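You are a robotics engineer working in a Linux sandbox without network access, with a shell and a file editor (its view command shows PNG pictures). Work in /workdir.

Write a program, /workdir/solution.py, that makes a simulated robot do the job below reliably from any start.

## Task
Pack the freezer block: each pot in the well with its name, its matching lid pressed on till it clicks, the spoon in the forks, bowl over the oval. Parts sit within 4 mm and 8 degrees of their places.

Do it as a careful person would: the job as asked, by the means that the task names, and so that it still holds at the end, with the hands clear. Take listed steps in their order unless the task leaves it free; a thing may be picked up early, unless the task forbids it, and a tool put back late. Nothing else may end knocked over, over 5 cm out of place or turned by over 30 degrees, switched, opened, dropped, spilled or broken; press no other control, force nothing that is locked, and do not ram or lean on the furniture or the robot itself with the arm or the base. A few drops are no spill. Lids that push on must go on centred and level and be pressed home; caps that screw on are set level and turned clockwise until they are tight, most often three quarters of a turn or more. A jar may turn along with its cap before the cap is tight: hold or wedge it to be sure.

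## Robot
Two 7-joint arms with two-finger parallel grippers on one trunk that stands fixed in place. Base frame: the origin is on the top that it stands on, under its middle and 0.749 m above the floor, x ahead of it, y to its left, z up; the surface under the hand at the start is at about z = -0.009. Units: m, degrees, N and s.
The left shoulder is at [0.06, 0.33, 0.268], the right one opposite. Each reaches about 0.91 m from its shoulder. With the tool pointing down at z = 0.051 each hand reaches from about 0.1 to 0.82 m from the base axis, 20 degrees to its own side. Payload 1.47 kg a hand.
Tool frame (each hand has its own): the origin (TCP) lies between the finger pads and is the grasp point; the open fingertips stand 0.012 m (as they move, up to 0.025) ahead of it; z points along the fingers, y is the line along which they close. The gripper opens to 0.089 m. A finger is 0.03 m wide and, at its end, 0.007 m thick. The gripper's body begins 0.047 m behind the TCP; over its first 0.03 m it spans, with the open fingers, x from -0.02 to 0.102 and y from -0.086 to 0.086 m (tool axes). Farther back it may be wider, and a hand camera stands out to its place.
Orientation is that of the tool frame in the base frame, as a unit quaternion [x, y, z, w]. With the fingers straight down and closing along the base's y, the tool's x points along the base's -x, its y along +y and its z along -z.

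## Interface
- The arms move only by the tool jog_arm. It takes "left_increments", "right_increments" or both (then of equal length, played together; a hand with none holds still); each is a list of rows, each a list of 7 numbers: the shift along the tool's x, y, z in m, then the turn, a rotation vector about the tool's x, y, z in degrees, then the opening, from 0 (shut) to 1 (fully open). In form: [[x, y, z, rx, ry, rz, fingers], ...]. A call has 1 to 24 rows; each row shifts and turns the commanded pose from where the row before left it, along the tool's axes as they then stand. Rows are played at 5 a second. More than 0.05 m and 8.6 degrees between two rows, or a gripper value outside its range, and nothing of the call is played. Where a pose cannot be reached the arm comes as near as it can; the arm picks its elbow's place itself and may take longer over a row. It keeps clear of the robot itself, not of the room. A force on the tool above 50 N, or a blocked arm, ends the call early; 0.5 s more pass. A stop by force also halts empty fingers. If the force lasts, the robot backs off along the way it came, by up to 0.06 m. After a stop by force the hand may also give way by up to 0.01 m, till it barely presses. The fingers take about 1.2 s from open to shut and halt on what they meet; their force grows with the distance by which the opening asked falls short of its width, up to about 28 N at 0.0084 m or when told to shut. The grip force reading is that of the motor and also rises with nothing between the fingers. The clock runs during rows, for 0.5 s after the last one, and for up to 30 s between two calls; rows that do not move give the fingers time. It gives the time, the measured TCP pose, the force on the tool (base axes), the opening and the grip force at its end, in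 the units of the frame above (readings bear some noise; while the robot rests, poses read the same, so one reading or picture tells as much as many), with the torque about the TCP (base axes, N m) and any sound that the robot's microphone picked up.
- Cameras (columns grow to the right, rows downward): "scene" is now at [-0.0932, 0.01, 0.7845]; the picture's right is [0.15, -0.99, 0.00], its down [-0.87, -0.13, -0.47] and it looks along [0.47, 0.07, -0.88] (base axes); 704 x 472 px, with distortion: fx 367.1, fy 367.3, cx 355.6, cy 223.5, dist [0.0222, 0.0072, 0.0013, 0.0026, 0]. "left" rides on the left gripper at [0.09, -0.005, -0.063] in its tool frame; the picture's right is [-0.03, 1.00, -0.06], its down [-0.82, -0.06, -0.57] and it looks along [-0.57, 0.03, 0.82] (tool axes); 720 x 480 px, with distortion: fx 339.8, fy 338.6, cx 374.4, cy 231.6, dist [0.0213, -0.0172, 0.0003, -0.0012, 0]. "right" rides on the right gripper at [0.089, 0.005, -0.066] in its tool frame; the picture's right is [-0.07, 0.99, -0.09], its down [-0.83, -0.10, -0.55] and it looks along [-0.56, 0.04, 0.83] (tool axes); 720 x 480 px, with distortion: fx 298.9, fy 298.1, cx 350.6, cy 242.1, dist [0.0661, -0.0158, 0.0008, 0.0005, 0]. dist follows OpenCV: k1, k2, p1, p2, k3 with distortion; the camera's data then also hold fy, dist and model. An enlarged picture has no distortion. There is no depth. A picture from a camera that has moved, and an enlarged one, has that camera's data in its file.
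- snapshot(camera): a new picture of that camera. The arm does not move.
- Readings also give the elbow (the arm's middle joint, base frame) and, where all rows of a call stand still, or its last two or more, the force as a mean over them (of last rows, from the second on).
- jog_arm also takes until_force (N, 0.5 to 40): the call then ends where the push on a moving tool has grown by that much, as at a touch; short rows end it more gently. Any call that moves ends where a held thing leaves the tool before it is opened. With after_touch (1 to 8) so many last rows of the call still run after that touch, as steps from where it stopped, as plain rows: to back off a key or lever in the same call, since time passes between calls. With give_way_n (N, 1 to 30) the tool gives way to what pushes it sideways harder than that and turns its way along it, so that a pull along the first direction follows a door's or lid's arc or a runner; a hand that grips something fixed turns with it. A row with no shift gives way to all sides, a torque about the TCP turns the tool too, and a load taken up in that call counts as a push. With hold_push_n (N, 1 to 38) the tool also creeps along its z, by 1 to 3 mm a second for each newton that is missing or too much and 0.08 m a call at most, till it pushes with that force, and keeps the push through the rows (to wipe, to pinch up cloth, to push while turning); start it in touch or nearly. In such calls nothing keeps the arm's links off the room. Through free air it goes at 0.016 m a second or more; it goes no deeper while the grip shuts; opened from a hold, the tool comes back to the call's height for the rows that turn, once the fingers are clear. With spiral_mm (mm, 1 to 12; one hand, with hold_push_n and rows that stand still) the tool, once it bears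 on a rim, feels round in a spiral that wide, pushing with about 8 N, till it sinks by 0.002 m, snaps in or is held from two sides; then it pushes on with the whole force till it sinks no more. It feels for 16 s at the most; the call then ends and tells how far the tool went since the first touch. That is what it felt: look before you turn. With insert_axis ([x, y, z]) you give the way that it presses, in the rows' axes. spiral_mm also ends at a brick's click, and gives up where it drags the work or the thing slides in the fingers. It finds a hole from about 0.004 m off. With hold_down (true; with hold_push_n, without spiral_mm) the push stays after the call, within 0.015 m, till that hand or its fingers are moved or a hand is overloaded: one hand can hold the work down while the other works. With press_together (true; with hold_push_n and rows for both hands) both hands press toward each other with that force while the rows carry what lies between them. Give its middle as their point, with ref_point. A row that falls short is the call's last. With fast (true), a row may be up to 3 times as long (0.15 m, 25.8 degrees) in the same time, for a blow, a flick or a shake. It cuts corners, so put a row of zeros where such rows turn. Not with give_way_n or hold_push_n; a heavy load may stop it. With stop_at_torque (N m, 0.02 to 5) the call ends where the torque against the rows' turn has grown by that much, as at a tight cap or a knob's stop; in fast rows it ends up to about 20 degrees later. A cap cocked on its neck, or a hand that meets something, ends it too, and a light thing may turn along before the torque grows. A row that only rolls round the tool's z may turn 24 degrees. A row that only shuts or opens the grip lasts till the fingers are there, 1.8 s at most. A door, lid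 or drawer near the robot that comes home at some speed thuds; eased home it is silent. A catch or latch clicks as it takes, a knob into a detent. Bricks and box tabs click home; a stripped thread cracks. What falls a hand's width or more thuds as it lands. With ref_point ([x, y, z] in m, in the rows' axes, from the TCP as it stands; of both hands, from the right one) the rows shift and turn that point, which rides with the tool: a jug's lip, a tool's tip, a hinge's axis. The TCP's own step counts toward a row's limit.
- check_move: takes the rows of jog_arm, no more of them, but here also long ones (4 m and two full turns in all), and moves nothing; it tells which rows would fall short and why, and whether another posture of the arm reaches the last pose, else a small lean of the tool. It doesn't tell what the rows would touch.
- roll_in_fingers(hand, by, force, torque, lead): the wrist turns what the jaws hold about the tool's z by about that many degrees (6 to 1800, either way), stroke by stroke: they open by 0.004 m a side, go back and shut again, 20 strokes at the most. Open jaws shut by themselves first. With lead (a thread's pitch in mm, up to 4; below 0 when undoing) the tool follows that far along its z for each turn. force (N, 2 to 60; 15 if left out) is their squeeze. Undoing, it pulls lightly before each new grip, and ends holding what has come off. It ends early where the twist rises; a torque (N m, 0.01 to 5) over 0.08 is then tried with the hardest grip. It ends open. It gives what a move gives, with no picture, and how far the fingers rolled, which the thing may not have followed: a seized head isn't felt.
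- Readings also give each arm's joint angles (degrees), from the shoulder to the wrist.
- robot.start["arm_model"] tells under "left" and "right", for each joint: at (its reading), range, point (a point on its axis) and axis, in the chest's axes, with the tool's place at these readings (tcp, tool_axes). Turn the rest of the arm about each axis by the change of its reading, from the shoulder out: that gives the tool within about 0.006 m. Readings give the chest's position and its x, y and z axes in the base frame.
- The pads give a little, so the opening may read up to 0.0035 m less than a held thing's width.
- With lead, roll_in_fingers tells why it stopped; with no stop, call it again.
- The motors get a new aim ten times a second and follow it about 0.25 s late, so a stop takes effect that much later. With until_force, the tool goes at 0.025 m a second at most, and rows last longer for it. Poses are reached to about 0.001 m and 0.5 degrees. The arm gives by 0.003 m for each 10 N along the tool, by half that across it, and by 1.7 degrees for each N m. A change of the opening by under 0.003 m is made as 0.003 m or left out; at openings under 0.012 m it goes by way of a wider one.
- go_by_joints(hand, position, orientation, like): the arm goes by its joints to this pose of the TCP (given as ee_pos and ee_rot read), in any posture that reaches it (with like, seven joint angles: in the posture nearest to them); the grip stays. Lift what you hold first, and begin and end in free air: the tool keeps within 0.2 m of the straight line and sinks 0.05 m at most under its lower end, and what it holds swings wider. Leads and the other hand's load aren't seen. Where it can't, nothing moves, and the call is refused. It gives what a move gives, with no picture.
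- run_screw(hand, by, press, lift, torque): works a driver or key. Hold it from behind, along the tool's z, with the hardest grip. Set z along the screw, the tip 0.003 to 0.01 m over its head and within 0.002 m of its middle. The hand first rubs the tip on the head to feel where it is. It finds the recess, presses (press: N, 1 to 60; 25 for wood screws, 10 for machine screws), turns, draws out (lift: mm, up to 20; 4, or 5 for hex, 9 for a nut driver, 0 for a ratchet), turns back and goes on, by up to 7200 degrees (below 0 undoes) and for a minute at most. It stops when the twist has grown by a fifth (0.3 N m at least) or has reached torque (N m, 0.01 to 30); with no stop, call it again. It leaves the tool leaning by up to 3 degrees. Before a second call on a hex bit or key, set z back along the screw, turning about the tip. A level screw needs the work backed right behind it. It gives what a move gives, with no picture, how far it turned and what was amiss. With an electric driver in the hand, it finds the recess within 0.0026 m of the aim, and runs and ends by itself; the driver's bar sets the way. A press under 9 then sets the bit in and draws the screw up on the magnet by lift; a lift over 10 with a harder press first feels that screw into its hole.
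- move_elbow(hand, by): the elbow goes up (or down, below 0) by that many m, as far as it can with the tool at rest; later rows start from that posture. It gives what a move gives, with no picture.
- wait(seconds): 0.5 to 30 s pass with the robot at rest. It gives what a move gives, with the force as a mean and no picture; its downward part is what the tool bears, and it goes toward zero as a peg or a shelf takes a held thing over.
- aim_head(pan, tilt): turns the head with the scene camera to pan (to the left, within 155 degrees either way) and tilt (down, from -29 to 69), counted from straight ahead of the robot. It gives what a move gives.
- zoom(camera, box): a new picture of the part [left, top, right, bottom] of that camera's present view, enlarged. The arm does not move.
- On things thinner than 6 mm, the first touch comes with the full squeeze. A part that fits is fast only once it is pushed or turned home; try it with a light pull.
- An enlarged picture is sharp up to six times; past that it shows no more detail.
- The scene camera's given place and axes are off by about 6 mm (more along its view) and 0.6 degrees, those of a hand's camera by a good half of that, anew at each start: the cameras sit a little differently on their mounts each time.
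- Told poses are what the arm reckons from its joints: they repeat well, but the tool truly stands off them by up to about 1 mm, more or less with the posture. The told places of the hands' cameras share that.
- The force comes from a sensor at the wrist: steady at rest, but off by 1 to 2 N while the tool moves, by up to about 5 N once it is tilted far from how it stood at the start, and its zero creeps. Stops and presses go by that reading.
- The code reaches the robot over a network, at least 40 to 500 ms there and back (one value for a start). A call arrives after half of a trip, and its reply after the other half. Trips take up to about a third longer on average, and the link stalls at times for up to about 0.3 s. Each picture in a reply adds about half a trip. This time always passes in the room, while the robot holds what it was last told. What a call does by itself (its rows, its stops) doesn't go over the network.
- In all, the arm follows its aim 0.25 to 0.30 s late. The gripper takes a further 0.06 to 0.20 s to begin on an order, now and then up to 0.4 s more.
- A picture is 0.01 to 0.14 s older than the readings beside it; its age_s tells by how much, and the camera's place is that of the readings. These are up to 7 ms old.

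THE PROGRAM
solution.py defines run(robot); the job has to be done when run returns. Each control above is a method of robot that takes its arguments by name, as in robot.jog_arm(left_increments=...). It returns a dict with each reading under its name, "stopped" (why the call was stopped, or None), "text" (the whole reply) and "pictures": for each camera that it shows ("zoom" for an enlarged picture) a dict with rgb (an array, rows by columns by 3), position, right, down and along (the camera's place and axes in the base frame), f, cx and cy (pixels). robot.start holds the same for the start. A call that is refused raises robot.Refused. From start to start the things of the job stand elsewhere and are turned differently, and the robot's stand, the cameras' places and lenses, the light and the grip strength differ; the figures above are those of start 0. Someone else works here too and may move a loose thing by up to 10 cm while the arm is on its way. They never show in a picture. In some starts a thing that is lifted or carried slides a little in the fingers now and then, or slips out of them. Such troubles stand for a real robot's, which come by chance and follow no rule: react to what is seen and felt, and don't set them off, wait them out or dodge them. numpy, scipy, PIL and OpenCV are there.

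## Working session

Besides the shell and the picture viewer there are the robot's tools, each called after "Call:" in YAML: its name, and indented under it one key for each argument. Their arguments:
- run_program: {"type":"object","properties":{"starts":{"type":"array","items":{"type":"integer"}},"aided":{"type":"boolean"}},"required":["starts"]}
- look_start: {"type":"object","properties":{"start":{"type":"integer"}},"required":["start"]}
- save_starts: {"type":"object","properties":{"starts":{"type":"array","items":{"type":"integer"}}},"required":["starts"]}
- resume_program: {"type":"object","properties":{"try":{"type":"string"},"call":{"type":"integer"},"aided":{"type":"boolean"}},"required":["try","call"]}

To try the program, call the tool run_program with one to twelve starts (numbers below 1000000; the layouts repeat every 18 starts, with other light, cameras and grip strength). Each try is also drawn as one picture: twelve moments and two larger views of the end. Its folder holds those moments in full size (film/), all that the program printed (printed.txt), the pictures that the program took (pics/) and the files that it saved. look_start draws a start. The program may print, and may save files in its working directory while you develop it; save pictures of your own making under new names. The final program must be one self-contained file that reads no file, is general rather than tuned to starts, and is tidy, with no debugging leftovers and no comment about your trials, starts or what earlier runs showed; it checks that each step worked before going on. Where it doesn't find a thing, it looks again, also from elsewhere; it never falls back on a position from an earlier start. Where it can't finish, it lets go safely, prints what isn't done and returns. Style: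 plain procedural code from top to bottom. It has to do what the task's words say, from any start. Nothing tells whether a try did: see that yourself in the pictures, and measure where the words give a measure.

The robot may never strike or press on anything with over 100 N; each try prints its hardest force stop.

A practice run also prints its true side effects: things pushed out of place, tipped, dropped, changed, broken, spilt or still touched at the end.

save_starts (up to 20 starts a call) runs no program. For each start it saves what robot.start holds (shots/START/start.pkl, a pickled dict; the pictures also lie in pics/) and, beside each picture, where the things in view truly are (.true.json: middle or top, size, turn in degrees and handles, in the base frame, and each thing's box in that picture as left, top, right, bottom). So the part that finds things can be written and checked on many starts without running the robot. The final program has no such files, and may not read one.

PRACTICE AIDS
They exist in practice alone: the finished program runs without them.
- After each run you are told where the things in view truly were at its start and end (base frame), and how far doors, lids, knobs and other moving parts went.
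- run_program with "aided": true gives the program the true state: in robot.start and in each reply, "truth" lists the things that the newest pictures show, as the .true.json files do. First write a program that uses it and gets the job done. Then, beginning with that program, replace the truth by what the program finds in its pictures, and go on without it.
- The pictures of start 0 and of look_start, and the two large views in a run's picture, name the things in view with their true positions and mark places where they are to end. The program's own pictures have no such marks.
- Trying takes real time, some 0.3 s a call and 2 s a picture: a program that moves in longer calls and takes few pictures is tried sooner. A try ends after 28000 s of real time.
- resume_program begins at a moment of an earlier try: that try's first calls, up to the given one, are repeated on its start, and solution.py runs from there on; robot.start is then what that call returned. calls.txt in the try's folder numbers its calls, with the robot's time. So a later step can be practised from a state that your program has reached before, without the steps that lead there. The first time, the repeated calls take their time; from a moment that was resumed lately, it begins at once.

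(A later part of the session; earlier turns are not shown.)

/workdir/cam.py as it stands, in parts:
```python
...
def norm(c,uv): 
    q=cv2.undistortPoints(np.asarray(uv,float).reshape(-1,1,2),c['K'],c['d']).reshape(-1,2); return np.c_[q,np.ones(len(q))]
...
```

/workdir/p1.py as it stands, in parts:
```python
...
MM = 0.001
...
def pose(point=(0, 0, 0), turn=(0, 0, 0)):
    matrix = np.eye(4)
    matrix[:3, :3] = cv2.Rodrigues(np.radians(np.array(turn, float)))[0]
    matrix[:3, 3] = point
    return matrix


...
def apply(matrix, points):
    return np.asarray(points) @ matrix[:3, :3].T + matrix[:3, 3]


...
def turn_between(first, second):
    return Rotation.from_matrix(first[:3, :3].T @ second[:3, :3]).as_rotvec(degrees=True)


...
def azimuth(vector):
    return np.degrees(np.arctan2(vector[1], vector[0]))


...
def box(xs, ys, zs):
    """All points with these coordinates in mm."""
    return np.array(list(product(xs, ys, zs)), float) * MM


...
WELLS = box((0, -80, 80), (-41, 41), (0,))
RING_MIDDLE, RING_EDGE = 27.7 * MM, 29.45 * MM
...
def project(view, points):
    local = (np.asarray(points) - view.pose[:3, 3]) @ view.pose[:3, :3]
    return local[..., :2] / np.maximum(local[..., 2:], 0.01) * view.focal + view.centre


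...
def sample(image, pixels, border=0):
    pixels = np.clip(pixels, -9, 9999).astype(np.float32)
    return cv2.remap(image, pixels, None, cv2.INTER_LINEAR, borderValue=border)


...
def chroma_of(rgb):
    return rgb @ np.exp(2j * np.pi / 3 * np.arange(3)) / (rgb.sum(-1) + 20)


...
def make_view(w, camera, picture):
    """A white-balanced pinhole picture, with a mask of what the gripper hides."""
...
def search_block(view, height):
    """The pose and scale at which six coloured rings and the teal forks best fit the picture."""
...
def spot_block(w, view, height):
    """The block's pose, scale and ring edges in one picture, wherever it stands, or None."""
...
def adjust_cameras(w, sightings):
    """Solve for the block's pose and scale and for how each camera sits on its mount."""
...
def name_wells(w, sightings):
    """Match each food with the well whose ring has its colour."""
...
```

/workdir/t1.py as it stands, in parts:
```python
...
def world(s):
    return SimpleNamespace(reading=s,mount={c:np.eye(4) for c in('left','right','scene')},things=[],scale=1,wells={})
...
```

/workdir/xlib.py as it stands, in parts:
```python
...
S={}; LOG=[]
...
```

```bash
cd /workdir && cat p1.py
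```

```text
"""Pack the freezer block: pots into their wells, lids pressed on, the spoon into the forks.

Poses are 4 x 4 matrices in the base frame. A tool pose has a heading (where its camera side
points) and a lean about the closing axis. Part sizes are nominal and are multiplied by the scale
that is measured on the block. `w` holds the robot and all that is known about the scene.
"""
from itertools import product
from types import SimpleNamespace

import cv2
import numpy as np
from numpy.linalg import inv, norm
from scipy import ndimage
from scipy.optimize import least_squares, linear_sum_assignment
from scipy.sparse import coo_matrix
from scipy.sparse.csgraph import dijkstra
from scipy.spatial.transform import Rotation

MM = 0.001


# ---------------------------------------------------------------------------------- geometry

def pose(point=(0, 0, 0), turn=(0, 0, 0)):
    matrix = np.eye(4)
    matrix[:3, :3] = cv2.Rodrigues(np.radians(np.array(turn, float)))[0]
    matrix[:3, 3] = point
    return matrix


def tool_pose(point, heading, lean=0):
    return pose(point, (0, 0, heading)) @ pose(turn=(180, 0, 0)) @ pose(turn=(0, lean, 0))


def apply(matrix, points):
    return np.asarray(points) @ matrix[:3, :3].T + matrix[:3, 3]


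def raised(matrix, by):
    return pose((0, 0, by)) @ matrix


def turn_between(first, second):
    return Rotation.from_matrix(first[:3, :3].T @ second[:3, :3]).as_rotvec(degrees=True)


def gap_between(first, second):
    return norm(first[:3, 3] - second[:3, 3])


def tilt_of(matrix):
    return np.degrees(np.arccos(np.clip(matrix[2, 2], -1, 1)))


def azimuth(vector):
    return np.degrees(np.arctan2(vector[1], vector[0]))


def direction(degrees):
    return np.stack([np.cos(np.radians(degrees)), np.sin(np.radians(degrees))], -1)


def wrap(degrees):
    return (degrees + 180) % 360 - 180


def lathe(*profile):
    """Points of a round piece from (radius, height) pairs in mm."""
    circle = direction(np.arange(0, 360, 10))
    return np.vstack([np.c_[circle * r, np.full(len(circle), z)] for r, z in profile]) * MM


def box(xs, ys, zs):
    """All points with these coordinates in mm."""
    return np.array(list(product(xs, ys, zs)), float) * MM


# ------------------------------------------------------------------- the parts and the robot

FOODS = {"orange": "carrot", "green": "pea", "purple": "beetroot",
         "yellow": "pumpkin", "red": "tomato", "brown": "lentil"}
# A colour is a complex number: its angle is the hue, its length the saturation.
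COLOURS = {name: saturation * np.exp(1j * np.radians(hue)) for name, hue, saturation in (
    ("red", 4, 0.38), ("orange", 25, 0.36), ("brown", 22, 0.21), ("yellow", 46, 0.31),
    ("green", 115, 0.22), ("purple", -88, 0.17), ("pink", -13, 0.16), ("teal", 188, 0.2))}

# A part is a list of convex pieces about its middle, each with its paint.
SHAPES = {
    "pot": [(lathe((22, -23), (23, -22), (23, -4)), "colour"),
            (lathe((23.1, -4), (23.1, 11)), "label"),
            (lathe((23, 11), (24.9, 13.5), (24.9, 15.5), (22.4, 23)), "colour")],
    "lid": [(lathe((26, -6), (26, 4.5), (25.5, 5.6), (24.5, 6)), "colour")],
    "spoon": [(lathe((7, -6.5), (10.5, -3.5), (12, 1)) * (4 / 3, 1, 1) - (54 * MM, 0, 0), "colour"),
              (box((-39, -20), (-3.3, 3.3), (-3.5, 1.5)), "colour"),
              (np.vstack([box((-20, 70), (-7, 7), (-5, 5)), box((-19, 69), (-5, 5), (-7, 7))]),
               "white")]}

# The block's frame lies on its top, in the middle of the six wells.
WELLS = box((0, -80, 80), (-41, 41), (0,))
RING_MIDDLE, RING_EDGE = 27.7 * MM, 29.45 * MM
BLOCK_HEIGHT = 24 * MM
BLOCK_TOP = box((-120, 120), (-124, 82), (0,))
FORKS = [box((-10, 0), (-117, -93), (13,)), box((50, 60), (-117, -93), (13,)),
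         box((-75, -72), (-114, -96), (13,)), box((72, 75), (-114, -96), (13,))]
CRADLE = np.array([0, -105, 0]) * MM
SEAT_HEIGHT = {"pot": 7 * MM, "lid": 30.2 * MM, "spoon": 7 * MM}

SHOULDERS = {"left": np.array([0.06, 0.33, 0.268]), "right": np.array([0.06, -0.33, 0.268])}
SIDE = {"left": 1, "right": -1}
FULL_WIDTH = 0.0887


def tip_length(width):
    """How far the fingertips stand ahead of the TCP; the fingers swing on 55 mm links."""
    return np.sqrt(0.055 ** 2 - (width / 2 - 0.0092) ** 2) - 0.0298


def gripper_pieces(width):
    """Convex pieces of the fingers, the knuckles and the palm, in the tool's frame."""
    inner, tip = width / 2 / MM, tip_length(width) / MM
    finger = [np.vstack([box((-16, 16), (inner, inner + 7), (tip, tip - 42)),
                         box((-9, 9), (inner + 12.5,), (tip - 7, tip - 42))]),
              np.vstack([box((-12, 12), (inner, inner + 13), (tip - 40,)),
                         box((-12, 12), (inner * 0.6, inner * 0.75 + 50), (tip - 66, tip - 76))])]
    palm = box((-20, 20), (-48, 48), (-47, -77))
    return finger + [piece * (1, -1, 1) for piece in finger] + [palm]


def pieces_of(w, thing, place=None):
    place = thing.pose if place is None else place
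    return [apply(place, points * w.scale) for points, _ in SHAPES[thing.kind]]


def seat_of(w, thing):
    """The pose in which the thing is to end."""
    point = CRADLE if thing.kind == "spoon" else w.wells[thing.colour]
    return w.block @ pose((point + (0, 0, SEAT_HEIGHT[thing.kind])) * w.scale)


def located(w):
    return [thing for thing in w.things if thing.pose is not None]


# ---------------------------------------------------------------------------------- pictures

def call(w, name, **arguments):
    reply = getattr(w.robot, name)(**arguments)
    if "left_ee_pos" in reply:
        w.reading = reply
    if any(sound in str(reply.get("heard")) for sound in ("snap", "click")):
        w.clicked = True
    return reply


def measured(w, hand):
    turn = Rotation.from_quat(w.reading[hand + "_ee_rot"]).as_rotvec(degrees=True)
    return pose(w.reading[hand + "_ee_pos"], turn)


def project(view, points):
    local = (np.asarray(points) - view.pose[:3, 3]) @ view.pose[:3, :3]
    return local[..., :2] / np.maximum(local[..., 2:], 0.01) * view.focal + view.centre


def back_project(view, pixels, height):
    """The points at this height that the pixels show."""
    flat = (np.asarray(pixels) - view.centre) / view.focal
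    rays = flat @ view.pose[:3, :2].T + view.pose[:3, 2]
    return view.pose[:3, 3] + rays * (height - view.pose[2, 3]) / np.minimum(rays[..., 2:], -0.01)


def sample(image, pixels, border=0):
    pixels = np.clip(pixels, -9, 9999).astype(np.float32)
    return cv2.remap(image, pixels, None, cv2.INTER_LINEAR, borderValue=border)


def fill(image, pixels, value=1.0):
    outline = cv2.convexHull(np.round(np.clip(pixels, -9999, 9999)).astype(np.int32))
    cv2.fillConvexPoly(image, outline, float(value))


def grown(image, radius):
    size = 2 * int(round(radius)) + 1
    return cv2.dilate(image, cv2.getStructuringElement(cv2.MORPH_ELLIPSE, (size, size)))


def silhouette(view, pieces, margin):
    """Where the pieces show in the picture, widened by the margin."""
    image = np.zeros(view.rgb.shape[:2], np.float32)
    spread = np.vstack([np.eye(3), -np.eye(3)]) * margin
    for points in pieces:
        fill(image, project(view, (points[:, None] + spread).reshape(-1, 3)))
    return image


def chroma_of(rgb):
    return rgb @ np.exp(2j * np.pi / 3 * np.arange(3)) / (rgb.sum(-1) + 20)


def median_colour(chroma):
    return np.median(chroma.real) + 1j * np.median(chroma.imag)


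def colour_cost(seen, name):
    ratio = seen / COLOURS[name] + 1e-6
    return (np.angle(ratio, deg=True) / 9) ** 2 + (np.log(abs(ratio)) / 0.25) ** 2


def make_view(w, camera, picture):
    """A white-balanced pinhole picture, with a mask of what the gripper hides."""
    axes = Rotation.from_matrix(np.array([picture[k] for k in ("right", "down", "along")]).T)
    told = pose(picture["position"], axes.as_rotvec(degrees=True))
    focal = np.array([picture["f"], picture.get("fy", picture["f"])])
    centre = np.array([picture["cx"], picture["cy"]]) - 0.5
    matrix = np.array([[focal[0], 0, centre[0]], [0, focal[1], centre[1]], [0, 0, 1]])
    distortion = np.array(picture.get("dist", np.zeros(5)), float)
    rgb = cv2.GaussianBlur(picture["rgb"].astype(np.float32), (0, 0), 0.7)
    some = rgb[::4, ::4].reshape(-1, 3)
    grey = some[(abs(chroma_of(some)) < 0.09) & (some.min(1) > 20) & (some.max(1) < 245)]
    if len(grey):
        rgb /= np.median(grey / grey.mean(1, keepdims=True), 0)
    view = SimpleNamespace(camera=camera, told=told, pose=told @ w.mount[camera], focal=focal,
                           centre=centre, rgb=cv2.undistort(rgb, matrix, distortion))
    view.hidden = np.float32(cv2.undistort(np.ones_like(rgb[..., 0]), matrix, distortion) < 0.99)
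    if camera in SHOULDERS:
        tool, pieces = measured(w, camera), gripper_pieces(w.reading[camera + "_width"])
        gripper = silhouette(view, [apply(tool, points) for points in pieces], 0.8 * MM)
        view.hidden = np.maximum(view.hidden, gripper)
    return view


def look(w, camera):
    return make_view(w, camera, call(w, "snapshot", camera=camera)["pictures"][camera])


def look_closer(w, view, point, radius):
    """An enlarged picture of what lies within the radius of a point."""
    size = np.array(view.rgb.shape[1::-1])
    share = 2 * radius * view.focal[1] / apply(inv(view.pose), point)[2] / size[1]
    half = size * np.clip(share, 1 / 6, 0.9) / 2
    middle = np.clip(project(view, point), half, size - half)
    corners = [int(value) for value in (*(middle - half), *(middle + half))]
    reply = call(w, "zoom", camera=view.camera, box=corners)
    return make_view(w, view.camera, reply["pictures"]["zoom"])


# ------------------------------------------------------------------------- finding the block

def search_block(view, height):
    """The pose and scale at which six coloured rings and the teal forks best fit the picture."""
    cell, corner = 2 * MM, np.array([-0.2, -0.8])
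    grid = np.moveaxis(np.mgrid[:550, :800], 0, -1) * cell + corner
    pixels = project(view, np.dstack([grid, np.full(grid.shape[:2], height)]))
    chroma = chroma_of(sample(view.rgb, pixels)) * (1 - sample(view.hidden, pixels, 1))
    strength = np.float32(np.clip(abs(chroma) / 0.08 - 0.4, 0, 1))
    is_teal = abs(np.angle(chroma / COLOURS["teal"], deg=True)) < 35
    distance = norm(np.mgrid[-22:23, -22:23], axis=0) * cell
    ring, around = (np.exp(-((distance - r) / 0.003) ** 2) for r in (RING_MIDDLE, 0.038))
    rings = cv2.filter2D(strength * ~is_teal, -1, ring / ring.sum() - around / around.sum())
    teal = ndimage.gaussian_filter(strength * is_teal, 4)
    peaks = np.argwhere(rings == ndimage.maximum_filter(rings, 15))
    peaks = peaks[np.argsort(-rings[tuple(peaks.T)])[:20]]
    marks = np.vstack([WELLS, [fork.mean(0) for fork in FORKS]])
    best = (-np.inf, None, None)
    for yaw, scale in product(range(0, 360, 2), np.arange(0.88, 1.15, 0.02)):
        offsets = apply(pose(turn=(0, 0, yaw)), marks * scale)[:, :2] / cell
        middles = (peaks[:, None] - offsets[:6]).reshape(-1, 2)
        spots = (middles[:, None] + offsets)[..., ::-1]
        scores = sample(rings, spots[:, :6]).sum(1) + sample(teal, spots[:, 6:]).clip(0, 0.3).sum(1)
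        if scores.max() > best[0]:
            middle = middles[scores.argmax()] * cell + corner
            best = (scores.max(), pose((*middle, height), (0, 0, yaw)), scale)
    return best[1:]


def ring_edges(view, covered, block, scale, reach):
    """Pixels on the rings' outer edges, the well of each, and how many could have been seen."""
    spokes = np.tile(lathe((1000, 0)), (len(WELLS), 1))
    wells = np.repeat(np.arange(len(WELLS)), len(spokes) // len(WELLS))
    step, pad = 0.1 * MM, 17
    radii = RING_EDGE * scale + np.arange(-reach - pad * step, reach + pad * step, step)
    points = WELLS[wells, None] * scale + spokes[:, None] * radii[:, None]
    pixels = project(view, apply(block, points))
    rgb = ndimage.gaussian_filter1d(sample(view.rgb, pixels), 3, axis=1)
    pale, saturation, blocked = rgb.min(-1), abs(chroma_of(rgb)), sample(covered, pixels, 1) > 0
    rows = np.arange(len(wells))
    edge = np.gradient(pale, axis=1)[:, pad:-pad].argmax(1) + pad
    inner, outer = (rows, edge - pad), (rows, edge + pad)
    free = ~blocked[inner] & ~blocked[outer]
    good = free & (pale[outer] > 1.15 * pale[inner]) & (saturation[inner] > saturation[outer] + 0.02)
    return SimpleNamespace(pixels=pixels[rows, edge][good], wells=wells[good], free=free.sum(),
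                           colours=chroma_of(rgb[inner])[good])


def ring_errors(view, edges, block, scale):
    """How far each edge pixel lies off its ring, in mm."""
    points = apply(inv(block), back_project(view, edges.pixels, block[2, 3]))
    return (norm(points - WELLS[edges.wells] * scale, axis=1) - RING_EDGE * scale) / MM


def refine_block(w, view, block, scale, reaches):
    """The block's pose and ring edges from a first guess, or None if the rings are not there."""
    others = [points for thing in located(w) for points in pieces_of(w, thing)]
    above = [np.maximum(points, (-9, -9, block[2, 3])) for points in others]
    covered = np.maximum(view.hidden, silhouette(view, above, 1.5 * MM))
    change = np.zeros(4)

    def changed(x):
        return block @ pose(x[:3] * MM, (0, 0, x[3]))

    for reach in reaches:
        edges = ring_edges(view, covered, changed(change), scale, reach * MM)
        if len(edges.wells) < 20:
            return None
        change = least_squares(lambda x: np.r_[ring_errors(view, edges, changed(x), scale), x / 4],
                               change, loss="cauchy", f_scale=reach / 5).x
    close = abs(ring_errors(view, edges, changed(change), scale)) < 0.8
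    return (changed(change), edges) if close.sum() > max(20, 0.45 * edges.free) else None


def spot_block(w, view, height):
    """The block's pose, scale and ring edges in one picture, wherever it stands, or None."""
    block, scale = search_block(view, height)
    found = refine_block(w, view, block, scale, (8, 5, 3, 2, 2))
    if found is None:
        return None
    block, edges = found
    stretch = (height - view.pose[2, 3]) / (block[2, 3] - view.pose[2, 3])
    block[:3, 3] = view.pose[:3, 3] + (block[:3, 3] - view.pose[:3, 3]) * stretch
    return block, scale * stretch, edges


def adjust_cameras(w, sightings):
    """Solve for the block's pose and scale and for how each camera sits on its mount."""
    block, cameras = w.block, list(w.mount)
    spread = np.concatenate([np.repeat((6, 0.6) if c == "scene" else (4, 0.4), 3) for c in cameras])

    def errors(x):
        w.block, w.scale = block @ pose(x[:3] * MM, (0, 0, x[3])), x[4] / 100
        for camera, offset in zip(cameras, x[5:].reshape(-1, 6)):
            w.mount[camera] = pose(offset[:3] * MM, offset[3:])
        for view, _ in sightings:
            view.pose = view.told @ w.mount[view.camera]
        rings = [ring_errors(view, edges, w.block, w.scale) for view, edges in sightings]
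        return np.r_[np.arctan(np.concatenate(rings)), 2 * x[5:] / spread]

    start = np.r_[0, 0, 0, 0, 100 * w.scale, np.zeros(len(spread))]
    left_over = np.median(abs(errors(least_squares(errors, start).x)))
    w.table = w.block[2, 3] - BLOCK_HEIGHT * w.scale
    return left_over < 0.6


def name_wells(w, sightings):
    """Match each food with the well whose ring has its colour."""
    wells = np.concatenate([edges.wells for _, edges in sightings])
    colours = np.concatenate([edges.colours for _, edges in sightings])
    seen = [median_colour(colours[wells == index]) for index in range(len(WELLS))]
    costs = np.nan_to_num([[colour_cost(colour, name) for colour in seen] for name in FOODS])
    w.wells = dict(zip(FOODS, WELLS[linear_sum_assignment(costs)[1]]))


# ------------------------------------------------------------------------- finding the parts

def cut_patch(w, view, thing, place, margin, size):
    """A small square view of the thing: +1 where its colour shows and -1 on a white handle."""
    radius = norm(np.vstack(pieces_of(w, thing, np.eye(4))), axis=1).max() + margin
    ray = apply(inv(view.pose), place[:3, 3])
    turn = Rotation.align_vectors([ray], [(0, 0, 1)])[0].as_rotvec(degrees=True)
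    patch = SimpleNamespace(pose=view.pose @ pose(turn=turn), centre=(size - 1) / 2,
                            focal=size / 2 * norm(ray) / radius)
    fine = (np.dstack(np.meshgrid(*[np.arange(3 * size)] * 2)) - 1) / 3
    rays = np.dstack([(fine - patch.centre) / patch.focal, np.ones(fine.shape[:2])])
    pixels = project(view, apply(patch.pose, rays))
    rgb = cv2.GaussianBlur(sample(view.rgb, pixels), (0, 0), 0.8)
    chroma, tint = chroma_of(rgb), thing.tint

    def alike(name):
        return abs(np.angle(COLOURS[name] / tint, deg=True)) < 16

    others = [points for other in located(w) for points in pieces_of(w, other) if other is not thing
              and (alike(other.colour) or gap_between(other.pose, view.pose) < norm(ray))]
    unknown = sample(np.maximum(view.hidden, silhouette(view, others, 1.5 * MM)), pixels, 1)
    on_block = apply(inv(w.block), back_project(view, pixels, w.block[2, 3])) / w.scale
    for name in filter(alike, w.wells):
        unknown[abs(norm(on_block - w.wells[name], axis=-1) - RING_MIDDLE) < 2.7 * MM] = 1

    middle = norm(rays[..., :2], axis=-1) * norm(ray) < radius - margin
    own = middle & (unknown == 0) & (abs(chroma) > 0.09) & (abs(chroma - tint) < 0.04 + abs(tint) / 4)
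    if own.any():
        tint = median_colour(chroma[own])
    ratio = chroma / tint
    target = (np.clip((ratio.real - 0.35) / 0.25, 0, 1) * np.clip((2.1 - ratio.real) / 0.3, 0, 1)
              * np.clip((0.095 - abs(ratio.imag * tint)) / 0.03, 0, 1))
    dark = np.zeros_like(target)
    if thing.kind == "spoon" and own.any():
        bright = rgb.min(-1)
        ground = ndimage.grey_opening(np.where(unknown > 0, 255, bright), int(size * 0.05 / radius))
        dark = 1.0 * (ground < 0.5 * np.median(rgb[own].max(-1)))
        target -= np.clip((bright / (ground + 4) - 1.5) / 0.4, 0, 1) * (abs(chroma) < 0.07) * dark
    patch.target, patch.weight, patch.dark = (
        cv2.resize(np.float32(image), (size, size), interpolation=cv2.INTER_AREA).ravel()
        for image in (target, 1 - unknown, dark))
    patch.pixels = fine[1::3, 1::3].reshape(-1, 2)
    return patch


def render(w, patch, thing, place, softness):
    """What the patch would show with the thing at this place."""
    pieces = pieces_of(w, thing, place)
    if norm((apply(inv(w.block), place[:3, 3]) - WELLS * w.scale)[:, :2], axis=1).min() < 0.015:
        pieces = [np.maximum(points, (-9, -9, w.block[2, 3] - 2 * MM)) for points in pieces]
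    image = np.zeros(len(patch.pixels))
    paints = [{"colour": 1, "label": 0, "white": -patch.dark}[p] for _, p in SHAPES[thing.kind]]
    for index in np.argsort([-norm(points.mean(0) - patch.pose[:3, 3]) for points in pieces]):
        corners = project(patch, pieces[index])
        corners = corners[cv2.convexHull(np.float32(corners), returnPoints=False).ravel()]
        normals = (np.roll(corners, -1, 0) - corners)[:, ::-1] * (1, -1)
        normals /= norm(normals, axis=1, keepdims=True) + 1e-12
        outside = (normals @ patch.pixels.T - (normals * corners).sum(1)[:, None]).max(0)
        image += (paints[index] - image) * np.clip(0.5 - outside / softness, 0, 1)
    return image


def fit_pose(w, thing, views, place, freedoms, stiffness=0.02, fine=True):
    """Move the thing along the freedoms (rows: mm and degrees) until its outline fits the views.

    Gives the pose and the misfit, which is the share of the thing's area that does not agree.
    """
    freedoms, change = np.asarray(freedoms, float), np.zeros(len(freedoms))

    def changed(x):
        twist = x @ freedoms
        return pose(place[:3, 3] + twist[:3] * MM, twist[3:]) @ pose(-place[:3, 3]) @ place

    def errors(x):
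        images = [(render(w, p, thing, changed(x), softness) - p.target) * p.weight for p in patches]
        return np.concatenate(images + [stiffness * x])

    for margin, size, softness in ((0.018, 32, 2.5), (0.007, 64, 1.3))[:1 + fine]:
        size += size // 2 * (thing.kind == "spoon")
        patches = [cut_patch(w, view, thing, changed(change), margin, size) for view in views]
        change = least_squares(errors, change, x_scale=4, ftol=2e-4, max_nfev=20).x
    wrong = area = 0
    for patch in patches:
        image = render(w, patch, thing, changed(change), softness)
        near = grown(abs(image).reshape(size, size), size / 12).ravel()
        wrong += (abs(image - patch.target) * near) @ patch.weight
        area += abs(image) @ patch.weight
    return changed(change), (wrong + 5) / (area + 5)


SLIDING, ANY_WAY = np.eye(6)[[0, 1, 5]], np.diag([1, 1, 1, 3, 3, 3])


def fit_on_table(w, thing, view, pixel):
    """The upright pose on the table that best explains the coloured spot at this pixel."""
    heights = np.vstack(pieces_of(w, thing, np.eye(4)))[:, 2]
    middle = w.table - heights.min()
    point = (*back_project(view, pixel, middle + 0.7 * heights.max())[:2], middle)
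    place = pose(point)
    if thing.kind == "spoon":
        bowl = SHAPES["spoon"][0][0].mean(0) * (w.scale, 0, 0)
        patch = cut_patch(w, view, thing, place, 0.06, 80)
        place = min((pose(point, (0, 0, yaw)) @ pose(-bowl) for yaw in range(0, 360, 5)),
                    key=lambda p: (render(w, patch, thing, p, 2) - patch.target) ** 2 @ patch.weight)
    return fit_pose(w, thing, [view], place, SLIDING)


def stray_colour(w, view, known):
    """A mask of the colour within the arms' reach that the known things don't account for."""
    chroma = chroma_of(view.rgb)
    mask = (abs(chroma) > 0.1) & (abs(np.angle(chroma / COLOURS["teal"], deg=True)) > 48)
    pieces = [points for thing in known for points in pieces_of(w, thing)]
    mask &= np.maximum(view.hidden, silhouette(view, pieces, 6 * MM)) == 0
    points = back_project(view, np.argwhere(mask)[:, ::-1], w.table)
    mask[mask] = np.min([norm((points - s)[:, :2], axis=1) for s in SHOULDERS.values()], 0) < 0.82
    return np.uint8(mask)


def take_spot(w, view, mask):
    """Take the thickest spot out of the mask and give its pixel; None if only slivers are left."""
    thickness = cv2.distanceTransform(np.pad(mask, 1), cv2.DIST_L2, 5)[1:-1, 1:-1]
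    _, radius, _, pixel = cv2.minMaxLoc(thickness)
    depth = apply(inv(view.pose), back_project(view, pixel, w.table))[2]
    cv2.circle(mask, pixel, int(1.5 * radius + 1), 0, -1)
    return np.array(pixel) if radius * depth / view.focal[0] > 6 * MM and radius > 1.9 else None


def sight_things(w, view, known):
    """Describe each stray coloured spot: its colour, and how well each kind of part fits it."""
    mask, sightings = stray_colour(w, view, known), []
    for _ in range(30):
        pixel = take_spot(w, view, mask)
        if pixel is None:
            break
        point = back_project(view, pixel, w.table + 0.02)
        core, around = (chroma_of(sample(view.rgb, project(view, point + lathe((r, 0)))[None]))
                        for r in (4, 60))
        tint = median_colour(core)
        if np.median(abs(around)) > 0.08 or min(colour_cost(tint, name) for name in COLOURS) > 16:
            continue
        close = look_closer(w, view, point, 0.15) if view.camera == "scene" else view
        seen = SimpleNamespace(tint=tint, fits={})
        for seen.kind in ("pot", "lid") + ("spoon",) * int(colour_cost(tint, "pink") < 16):
            seen.fits[seen.kind] = fit_on_table(w, seen, close, project(close, point))
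        seen.kind = min(seen.fits, key=lambda kind: seen.fits[kind][1])
        seen.pose, seen.misfit = seen.fits[seen.kind]
        inside = chroma_of(close.rgb[silhouette(close, pieces_of(w, seen), 0) > close.hidden])
        inside = inside[abs(inside - tint) < 0.6 * abs(tint)]
        if len(inside):
            seen.tint = median_colour(inside)
            mask[silhouette(view, pieces_of(w, seen), 6 * MM) > 0] = 0
            sightings.append(seen)
    return sightings
```

```bash
cd /workdir && cat t1.py tr.py mont.py xlib.py; nproc; free -g
```

```text
from p1 import *
from tr import *
import time,sys
def world(s):
    return SimpleNamespace(reading=s,mount={c:np.eye(4) for c in('left','right','scene')},things=[],scale=1,wells={})
if __name__=='__main__':
  for i in range(60):
    s=start(i); w=world(s); b=truth(i)['freezer block']; t=time.time()
    v=make_view(w,'scene',s['pictures']['scene']); sc=b['size'][0]/.24
    B,k=search_block(v,b['foot_top_z'][0]+.024*sc); c=apply(B,[0,-.021*k,0])
    e=norm(c[:2]-b['centre'][:2]); dy=wrap(azimuth(B[:,0])-b['yaw'])
    if e>.02 or abs(dy)>3 or abs(k-sc)>.04: print(i,round(e*1e3),round(dy),round(k-sc,2),time.time()-t)
import json,pickle,numpy as np
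def truth(i):
    T={}
    for c in ('scene','left','right'):
        for t in json.load(open(f'shots/{i}/pics/000_{c}.true.json'))['things']: T[t['name']]=t
    return T
def start(i): return pickle.load(open(f'shots/{i}/start.pkl','rb'))
import sys,cv2,numpy as np
def mont(out,files,cols=2,scale=1.0):
    ims=[cv2.imread(f) if isinstance(f,str) else f for f in files]
    h=max(i.shape[0] for i in ims); w=max(i.shape[1] for i in ims)
    rows=(len(ims)+cols-1)//cols
    M=np.zeros((rows*h,cols*w,3),np.uint8)
    for k,i in enumerate(ims):
        i=i.copy()
        if isinstance(files[k],str): cv2.putText(i,files[k].split('/')[-1],(3,i.shape[0]-6),0,.5,(0,255,255),1)
        M[k//cols*h:k//cols*h+i.shape[0],k%cols*w:k%cols*w+i.shape[1]]=i
    if scale!=1: M=cv2.resize(M,None,fx=scale,fy=scale,interpolation=cv2.INTER_AREA if scale<1 else cv2.INTER_CUBIC)
    cv2.imwrite(out,M)
if __name__=='__main__': mont(sys.argv[1],sys.argv[4:],int(sys.argv[2]),float(sys.argv[3]))
import numpy as np, pickle, cv2
from scipy.spatial.transform import Rotation as Rot
SH={'left':np.array([.06,.33]),'right':np.array([.06,-.33])}
S={}; LOG=[]
def pose(h):
    r=S['r']; return np.array(r[h+'_ee_pos']),Rot.from_quat(r[h+'_ee_rot'])
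def down(yaw,pitch=0):
    # yaw: heading of the tool's x (camera side)
    return Rot.from_euler('z',yaw,degrees=True)*Rot.from_quat([1,0,0,0])*Rot.from_euler('y',pitch,degrees=True)
def rows_to(p0,R0,p,R,g,step=.04,ang=8):
    d=np.array(p)-p0; rv=(R0.inv()*R).as_rotvec(degrees=True)
    n=int(max(np.linalg.norm(d)/step,np.linalg.norm(rv)/ang))+1
    rows=[];Rc=R0
    for i in range(n):
        rows.append([float(x) for x in [*Rc.inv().apply(d/n),*(rv/n),g]]); Rc=Rc*Rot.from_rotvec(rv/n,degrees=True)
    return rows
def jog(h,rows,**k):
    for i in range(0,len(rows),24):
        S['r']=S['robot'].jog_arm(**{h+'_increments':rows[i:i+24]},**k)
        if S['r']['stopped']: break
    return S['r']
def go(h,p,R,g=1.0,step=.04,**k):
    return jog(h,rows_to(*pose(h),p,R,g,step)+([] if k else [[0,0,0,0,0,0,g]]),**k)
def extra(r):
    return {k:v for k,v in r.items() if not any(k.endswith(e) for e in ('ee_pos','ee_rot','force','torque','width','angles','elbow','position','axes','tilt','text','pictures','truth',"z of")) and v is not None}
def show(h,tag=''):
    r=S['r']; print(tag,r[h+'_ee_pos'],r[h+'_joint angles'],r[h+'_contact_force'],r[h+'_width'],r[h+'_grip_force'],extra(r))
def joints(h,p,yaw,pitch=0):
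    d=np.array(p[:2])-SH[h]; az=np.degrees(np.arctan2(d[1],d[0])); sg=1 if h=='right' else -1
    j7=(az-yaw+180)%360-180
    S['r']=S['robot'].go_by_joints(hand=h,position=[float(x) for x in p],orientation=down(yaw,pitch).as_quat().tolist(),like=[sg*az,0,0,120,0,70,sg*j7])
def snap(c,tag,box=None):
    r=S['robot'].snapshot(camera=c) if box is None else S['robot'].zoom(camera=c,box=box)
    pic=list(r['pictures'].values())[0]
    LOG.append((tag,c,pic,{k:v for k,v in S['r'].items() if k!='pictures'})); return pic
def run(robot):
    S['robot']=robot; S['r']=robot.start
    try: main(robot)
    finally: pickle.dump(LOG,open('log.pkl','wb')); print(' '*3000)
CMD={}
def mv(h,p,R,g=1.0,step=.04,**k):
    p0,R0=CMD.get(h) or pose(h); p=np.array(p,float)
    r=jog(h,rows_to(p0,R0,p,R,g,step)+([] if k else [[0,0,0,0,0,0,g]]),**k)
    if r['stopped']:
        d=(p-p0)/np.linalg.norm(p-p0); p=p0+d*((pose(h)[0]-p0)@d)
    CMD[h]=(p,R); return r
def grip(h,g): return jog(h,[[0,0,0,0,0,0,g]]*3)
def sh(h,tag=''):
    r=S['r']; e=extra(r); e.pop('stopped',0); print(tag,r[h+'_ee_pos'],r[h+'_contact_force'],r[h+'_torque'],r[h+'_width'],r[h+'_grip_force'],{k:(str(v)[:200] if 'as much as' not in str(v) else '') for k,v in e.items() if k!='time_s'})
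def tru(n):
    r=S['robot'].wait(seconds=.5)
    for t in r['truth']: S.setdefault('T',{})[t['name']]=t
    return S['T'][n]
def brief(n): t=tru(n); print('   ',n,t['centre'],t['tilt'],t['foot_top_z'])
def jt(h,p,yaw):
    joints(h,p,yaw); CMD[h]=(np.array(p,float),down(yaw))
2
               total        used        free      shared  buff/cache   available
Mem:               3           0           3           0           0           3
Swap:              0           0           0
```

```bash
cd /workdir && python3 t1.py 2>&1 | head -40; python3 mont.py v/a.png 3 0.8 shots/{0,1,2,3,4,5}/pics/000_scene.png
```

```text
2 332 142 0.09 0.3630526065826416
7 801 65 -0.05 0.2703671455383301
11 676 3 0.02 0.4140167236328125
14 782 -101 -0.14 0.513580322265625
16 772 -86 -0.11 0.34248900413513184
17 707 -95 0.02 0.3412497043609619
18 424 -111 -0.06 0.5276379585266113
19 120 -140 0.2 0.3318495750427246
21 174 -180 0.11 0.36007046699523926
23 808 -44 -0.05 0.3507702350616455
24 193 -111 0.03 0.31855106353759766
25 814 65 -0.07 0.26035094261169434
26 309 -108 0.04 0.3209502696990967
28 193 173 -0.1 0.3256511688232422
29 700 3 0.14 0.27304840087890625
31 773 12 -0.11 0.34752583503723145
32 190 -127 -0.1 0.3612253665924072
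33 196 -7 0.03 0.28821873664855957
34 783 -132 -0.13 0.28818511962890625
37 127 -140 0.2 0.28473663330078125
41 782 -116 -0.07 0.4043400287628174
43 753 39 -0.11 0.2958686351776123
47 671 1 0.14 0.3441293239593506
49 783 10 -0.11 0.2813751697540283
50 795 -53 -0.12 0.33251500129699707
52 784 -50 -0.09 0.350308895111084
53 720 -99 -0.2 0.4100341796875
55 211 -96 0.2 0.3459928035736084
56 692 -150 -0.15 0.3464796543121338
59 326 150 0.17 0.35021376609802246
```

View /workdir/v/a.png

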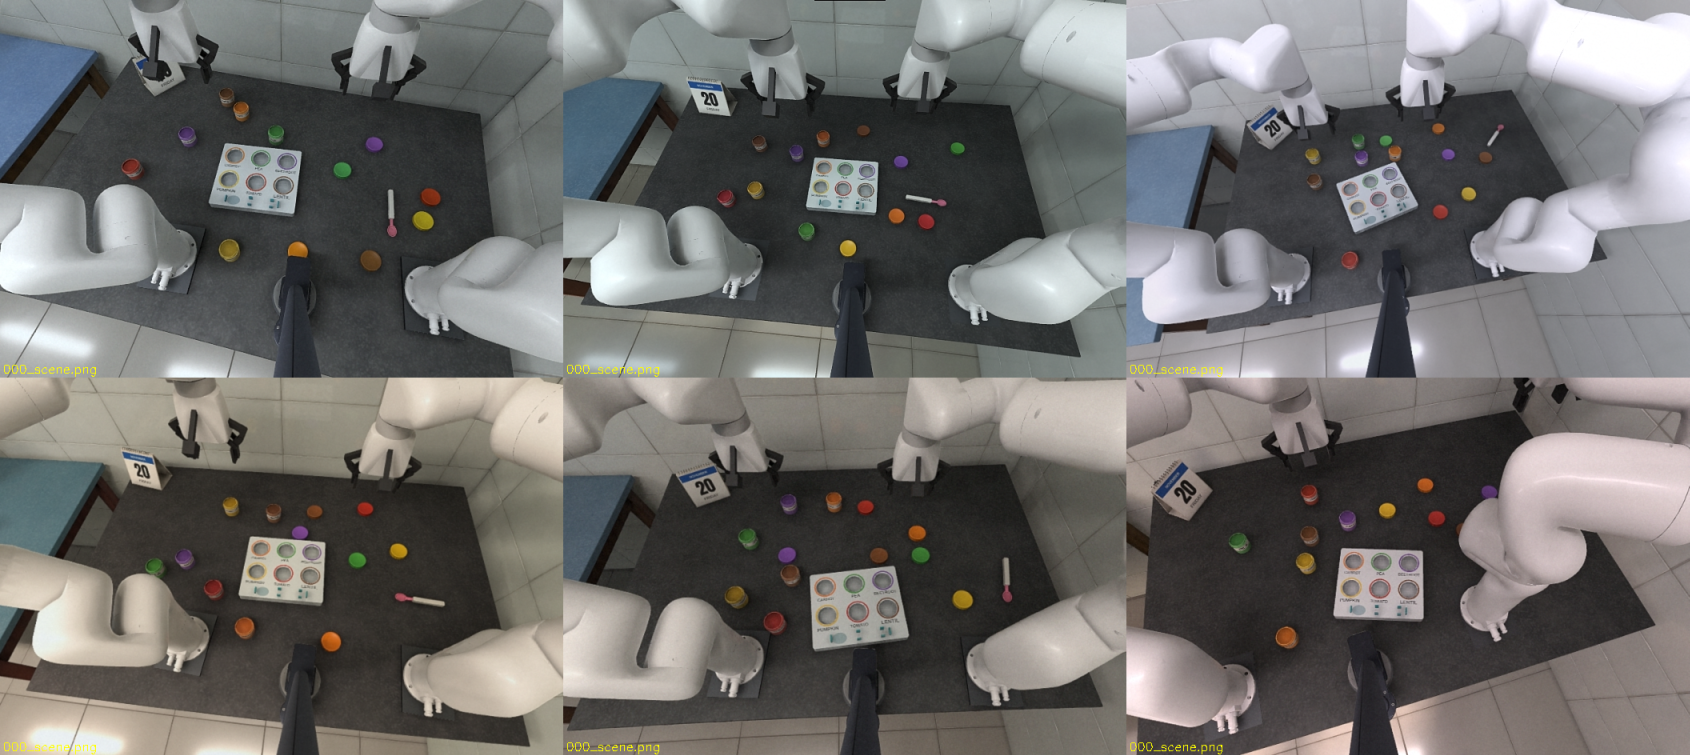

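```bash
cd /workdir && python3 - <<'E'
import re
s=open('p1.py').read()
a=s.index('def search_block'); b=s.index('def ring_edges')
new='''def search_block(view, height):
    """The pose and scale at which a white top with six coloured rings best fits the picture."""
    cell, corner = 2 * MM, np.array([-0.2, -0.8])
    grid = np.moveaxis(np.mgrid[:550, :800], 0, -1) * cell + corner
    pixels = project(view, np.dstack([grid, np.full(grid.shape[:2], height)]))
    rgb = sample(view.rgb * (1 - view.hidden[..., None]), pixels)
    white = np.clip(rgb.mean(-1) / np.percentile(rgb, 97) / 0.6, 0, 1)
    colour = np.float32(np.clip(abs(chroma_of(rgb)) / 0.08, 0, 1))
    distance = norm(np.mgrid[-22:23, -22:23], axis=0) * cell
    inside, ring, around = (band / band.sum() for band in (
        np.exp(-((distance - radius) / 0.003) ** 2) for radius in (0.016, RING_MIDDLE, 0.038)))
    rings = cv2.filter2D(colour, -1, ring - inside - around / 2) * cv2.filter2D(white, -1, around)
    peaks = np.argwhere(rings == ndimage.maximum_filter(rings, 15))
    peaks = peaks[np.argsort(-rings[tuple(peaks.T)])[:20]]
    border = np.vstack([box((-112, 112), (-100, -20, 60), (0,)), box((-95, 95), (-116, 75), (0,))])
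    marks = np.vstack([WELLS, border, 1.25 * border - 0.25 * border.mean(0)])
    best = (-np.inf, None, None)
    for yaw, scale in product(range(0, 360, 2), np.arange(0.88, 1.15, 0.02)):
        offsets = apply(pose(turn=(0, 0, yaw)), marks * scale)[:, :2] / cell
        middles = (peaks[:, None] - offsets[:len(WELLS)]).reshape(-1, 2)
        wells, on, off = np.split((middles[:, None] + offsets)[..., ::-1], (len(WELLS), -len(border)), 1)
        scores = (3 * sample(rings, wells).clip(0, 0.3).mean(1)
                  + (sample(white, on) - sample(white, off)).mean(1))
        if scores.max() > best[0]:
            middle = middles[scores.argmax()] * cell + corner
            best = (scores.max(), pose((*middle, height), (0, 0, yaw)), scale)
    return best[1:]


'''
open('p1.py','w').write(s[:a]+new+s[b:])
E
python3 t1.py
```

```text
2 24 0 -0.05 0.5811896324157715
19 7 4 -0.04 0.5563585758209229
```

```bash
cd /workdir && cat > t2.py <<'E'
from p1 import *
from tr import *
from t1 import world
import time,sys,pickle
L=pickle.load(open('runs/005_start0/log.pkl','rb'))
print([(t,c) for t,c,_,_ in L])
w=world(L[0][3]); S=[]
for t,c,p,r in L:
    w.reading=r; t0=time.time(); v=make_view(w,c,p); f=spot_block(w,v,0.02)
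    if f is None: print(t,c,None); continue
    B,k,e=f; print(t,c,'dist' in p,B[:3,3].round(4),round(azimuth(B[:,0]),2),round(k,3),len(e.wells),e.free,round(time.time()-t0,2), np.round(r[c+'_ee_pos'],3) if c!='scene' else '')
    S.append((v,e)); w.block,w.scale=B,k
t0=time.time(); print(adjust_cameras(w,S),time.time()-t0, w.block[:3,3],azimuth(w.block[:,0]),w.scale,w.table)
for c,m in w.mount.items(): print(c,m[:3,3]*1e3,turn_between(np.eye(4),m))
name_wells(w,S); print(w.wells)
pickle.dump(w,open('w0.pkl','wb'))
E
python3 t2.py; cat x2.py | head -40
```

```text
[('cal', 'left'), ('cal', 'left'), ('cal', 'left'), ('cal', 'left'), ('cal', 'left'), ('cal', 'left'), ('cal', 'left'), ('cal', 'left'), ('cal', 'left'), ('cal', 'left'), ('top', 'left'), ('fork', 'left'), ('fork', 'left'), ('fork', 'left'), ('fork', 'left'), ('fork', 'left'), ('fork', 'left'), ('pot', 'left'), ('pot', 'left'), ('pot', 'left'), ('pot', 'left'), ('cal', 'right'), ('cal', 'right'), ('cal', 'right'), ('cal', 'right'), ('cal', 'right'), ('cal', 'right'), ('cal', 'right'), ('cal', 'right'), ('cal', 'right'), ('cal', 'right'), ('lid', 'right'), ('lid', 'right'), ('lid', 'right'), ('lid', 'right'), ('grip', 'left'), ('grip', 'left'), ('grip', 'left'), ('grip', 'left'), ('grip', 'left'), ('grip', 'left'), ('scene', 'scene')]
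cal left True [0.3319 0.1507 0.02  ] 90.92 1.001 216 216 0.56 [0.314 0.151 0.171]
cal left None
cal left True [0.3365 0.2297 0.02  ] -89.07 1.002 144 209 0.56 [0.314 0.151 0.17 ]
cal left True [0.3386 0.1529 0.02  ] 90.92 1.001 192 192 0.48 [0.314 0.151 0.17 ]
cal left None
cal left None
cal left True [0.3388 0.1487 0.02  ] 90.92 0.997 170 170 0.48 [0.33  0.14  0.165]
cal left True [0.3334 0.2318 0.02  ] -89.05 1.006 144 208 0.52 [0.337 0.241 0.135]
cal left None
cal left True [0.3379 0.1498 0.02  ] -89.08 1.008 168 168 0.57 [0.297 0.163 0.275]
top left False [0.3359 0.1506 0.02  ] -89.09 1.007 200 200 0.46 [0.282 0.174 0.158]
fork left None
def main(robot):
    z0=-.0093; sc=1.018; yaw=-1.55594; c,s=np.cos(yaw),np.sin(yaw)
    def B(u,v): return np.array([.33578+(c*u-s*v)*sc/1e3,.15163+(s*u+c*v)*sc/1e3])
    tru('pea pot')
    jt('right',[.33,-.45,.3],-25); h='left'
    rng=np.random.default_rng(0)
    for i in range(3):
        jt(h,[.4+.02*i,.2,.15],20*i); print('j',((pose(h)[0]-CMD[h][0])*1e3).round(1))
        for k in range(6):
            d=np.r_[rng.uniform(-.0006,.0006,2),-.003]; p=pose(h)[0]; mv(h,CMD[h][0]+d,CMD[h][1],1,step=.0016); print('  ',(d*1e3).round(1),((pose(h)[0]-p)*1e3).round(1),((pose(h)[0]-CMD[h][0])*1e3).round(1))
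    for n,w,off,y,kw in (('carrot',(-80,41),(0,0),0,dict(give_way_n=2)),('pea',(0,41),(.002,0),0,dict(give_way_n=2)),('beetroot',(80,41),(0,.002),0,dict(give_way_n=3)),('tomato',(0,-41),(0,0),0,{}),('lentil',(80,-41),(0,.001),0,{})):
        n+=' pot'; p=tru(n)['centre'][:2]; R=down(y)
        jt(h,[*p,.12],y); p=tru(n)['centre'][:2]; mv(h,[*p,.12],R,.8)
        mv(h,[*p,z0+.051],R,.8); grip(h,.45)
        if mv(h,[*p,.11],R,.45)['stopped']: sh(h,'lost'); brief(n); mv(h,[*p,.12],R,.45); continue
        q=B(*w)+off; R=down(0); mv(h,[*q,.11],R,.45); sh(h,n+' held'); brief(n)
        if S['r'][h+'_width']<.043: continue
        mv(h,[*q,z0+.051+.03],R,.45); sh(h,' over %s'%q.round(4))
        mv(h,[*q,z0+.051+.002],R,.45,step=.002,until_force=12,**kw); sh(h,' in'); print(S['r'][h+'_ee_rot'])
        grip(h,.45); sh(h,' rest'); grip(h,.72); mv(h,[*q,.12],R,.72); snap(h,'after'); brief(n)
    jt(h,[.3,.5,.3],35); h='right'
    for k,(n,w,off,y,kw) in enumerate((('purple',(80,41),(0,0),20,{}),('green',(0,41),(.0015,0),20,{}),('red',(0,-41),(0,.003),-20,{'spiral_mm':5}))):
        n+=' pot lid'; p=tru(n)['centre'][:2]; R=down(y)
        jt(h,[*p,.12],y); p=tru(n)['centre'][:2]; mv(h,[*p,.11],R,.8)
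        mv(h,[*p,z0+.025],R,.8); grip(h,.48)
        if mv(h,[*p,.1],R,.48)['stopped']: sh(h,'lost'); brief(n); mv(h,[*p,.12],R,.45); continue
        q=B(*w)+off; R=down(90); mv(h,[*q,.1],R,.48); sh(h,n+' held'); brief(n)
        if S['r'][h+'_width']<.046: continue
        mv(h,[*q,z0+.025+.06],R,.48); snap(h,'held2'); sh(h,' over %s'%q.round(4))
        mv(h,[*q,z0+.025+.035],R,.48,step=.0015,until_force=3); sh(h,' touch')
        if kw:
            jog(h,[[0,0,0,0,0,0,.48]]*5,hold_push_n=12,**kw); sh(h,' spiral'); CMD[h]=(pose(h)[0],R); q=pose(h)[0][:2]
        for i in range(6):
            mv(h,CMD[h][0]-[0,0,.002],R,.48); sh(h,' push'); 
        snap(h,'pushed'); brief(n)
        mv(h,CMD[h][0]+[0,0,.008],R,.48); sh(h,' ease')
        grip(h,.72); mv(h,[*q,.12],R,.72); snap(h,'after'); brief(n)
        grip(h,.2); mv(h,[*q,z0+.025+.07],R,.2); mv(h,[*q,z0+.025+.045],R,.2,step=.0015,until_force=3); sh(h,' top')
        mv(h,[*q,z0+.025+.03],R,.2,step=.0015,until_force=36); sh(h,' press')
        grip(h,.2); sh(h,' rest')/workdir/p1.py:255: RuntimeWarning: divide by zero encountered in divide
  white = np.clip(rgb.mean(-1) / np.percentile(rgb, 97) / 0.6, 0, 1)
/workdir/p1.py:255: RuntimeWarning: invalid value encountered in divide
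  white = np.clip(rgb.mean(-1) / np.percentile(rgb, 97) / 0.6, 0, 1)
Traceback (most recent call last):
  File "/workdir/t2.py", line 9, in <module>
    w.reading=r; t0=time.time(); v=make_view(w,c,p); f=spot_block(w,v,0.02)
                                                       ~~~~~~~~~~^^^^^^^^^^
  File "/workdir/p1.py", line 325, in spot_block
    block, scale = search_block(view, height)
                   ~~~~~~~~~~~~^^^^^^^^^^^^^^
  File "/workdir/p1.py", line 270, in search_block
    scores = (3 * sample(rings, wells).clip(0, 0.3).mean(1)
                  ~~~~~~^^^^^^^^^^^^^^
  File "/workdir/p1.py", line 174, in sample
    return cv2.remap(image, pixels, None, cv2.INTER_LINEAR, borderValue=border)
           ~~~~~~~~~^^^^^^^^^^^^^^^^^^^^^^^^^^^^^^^^^^^^^^^^^^^^^^^^^^^^^^^^^^^
cv2.error: OpenCV(4.12.0) /io/opencv/modules/imgproc/src/imgwarp.cpp:1703: error: (-215:Assertion failed) !_map1.empty() in function 'remap'
```

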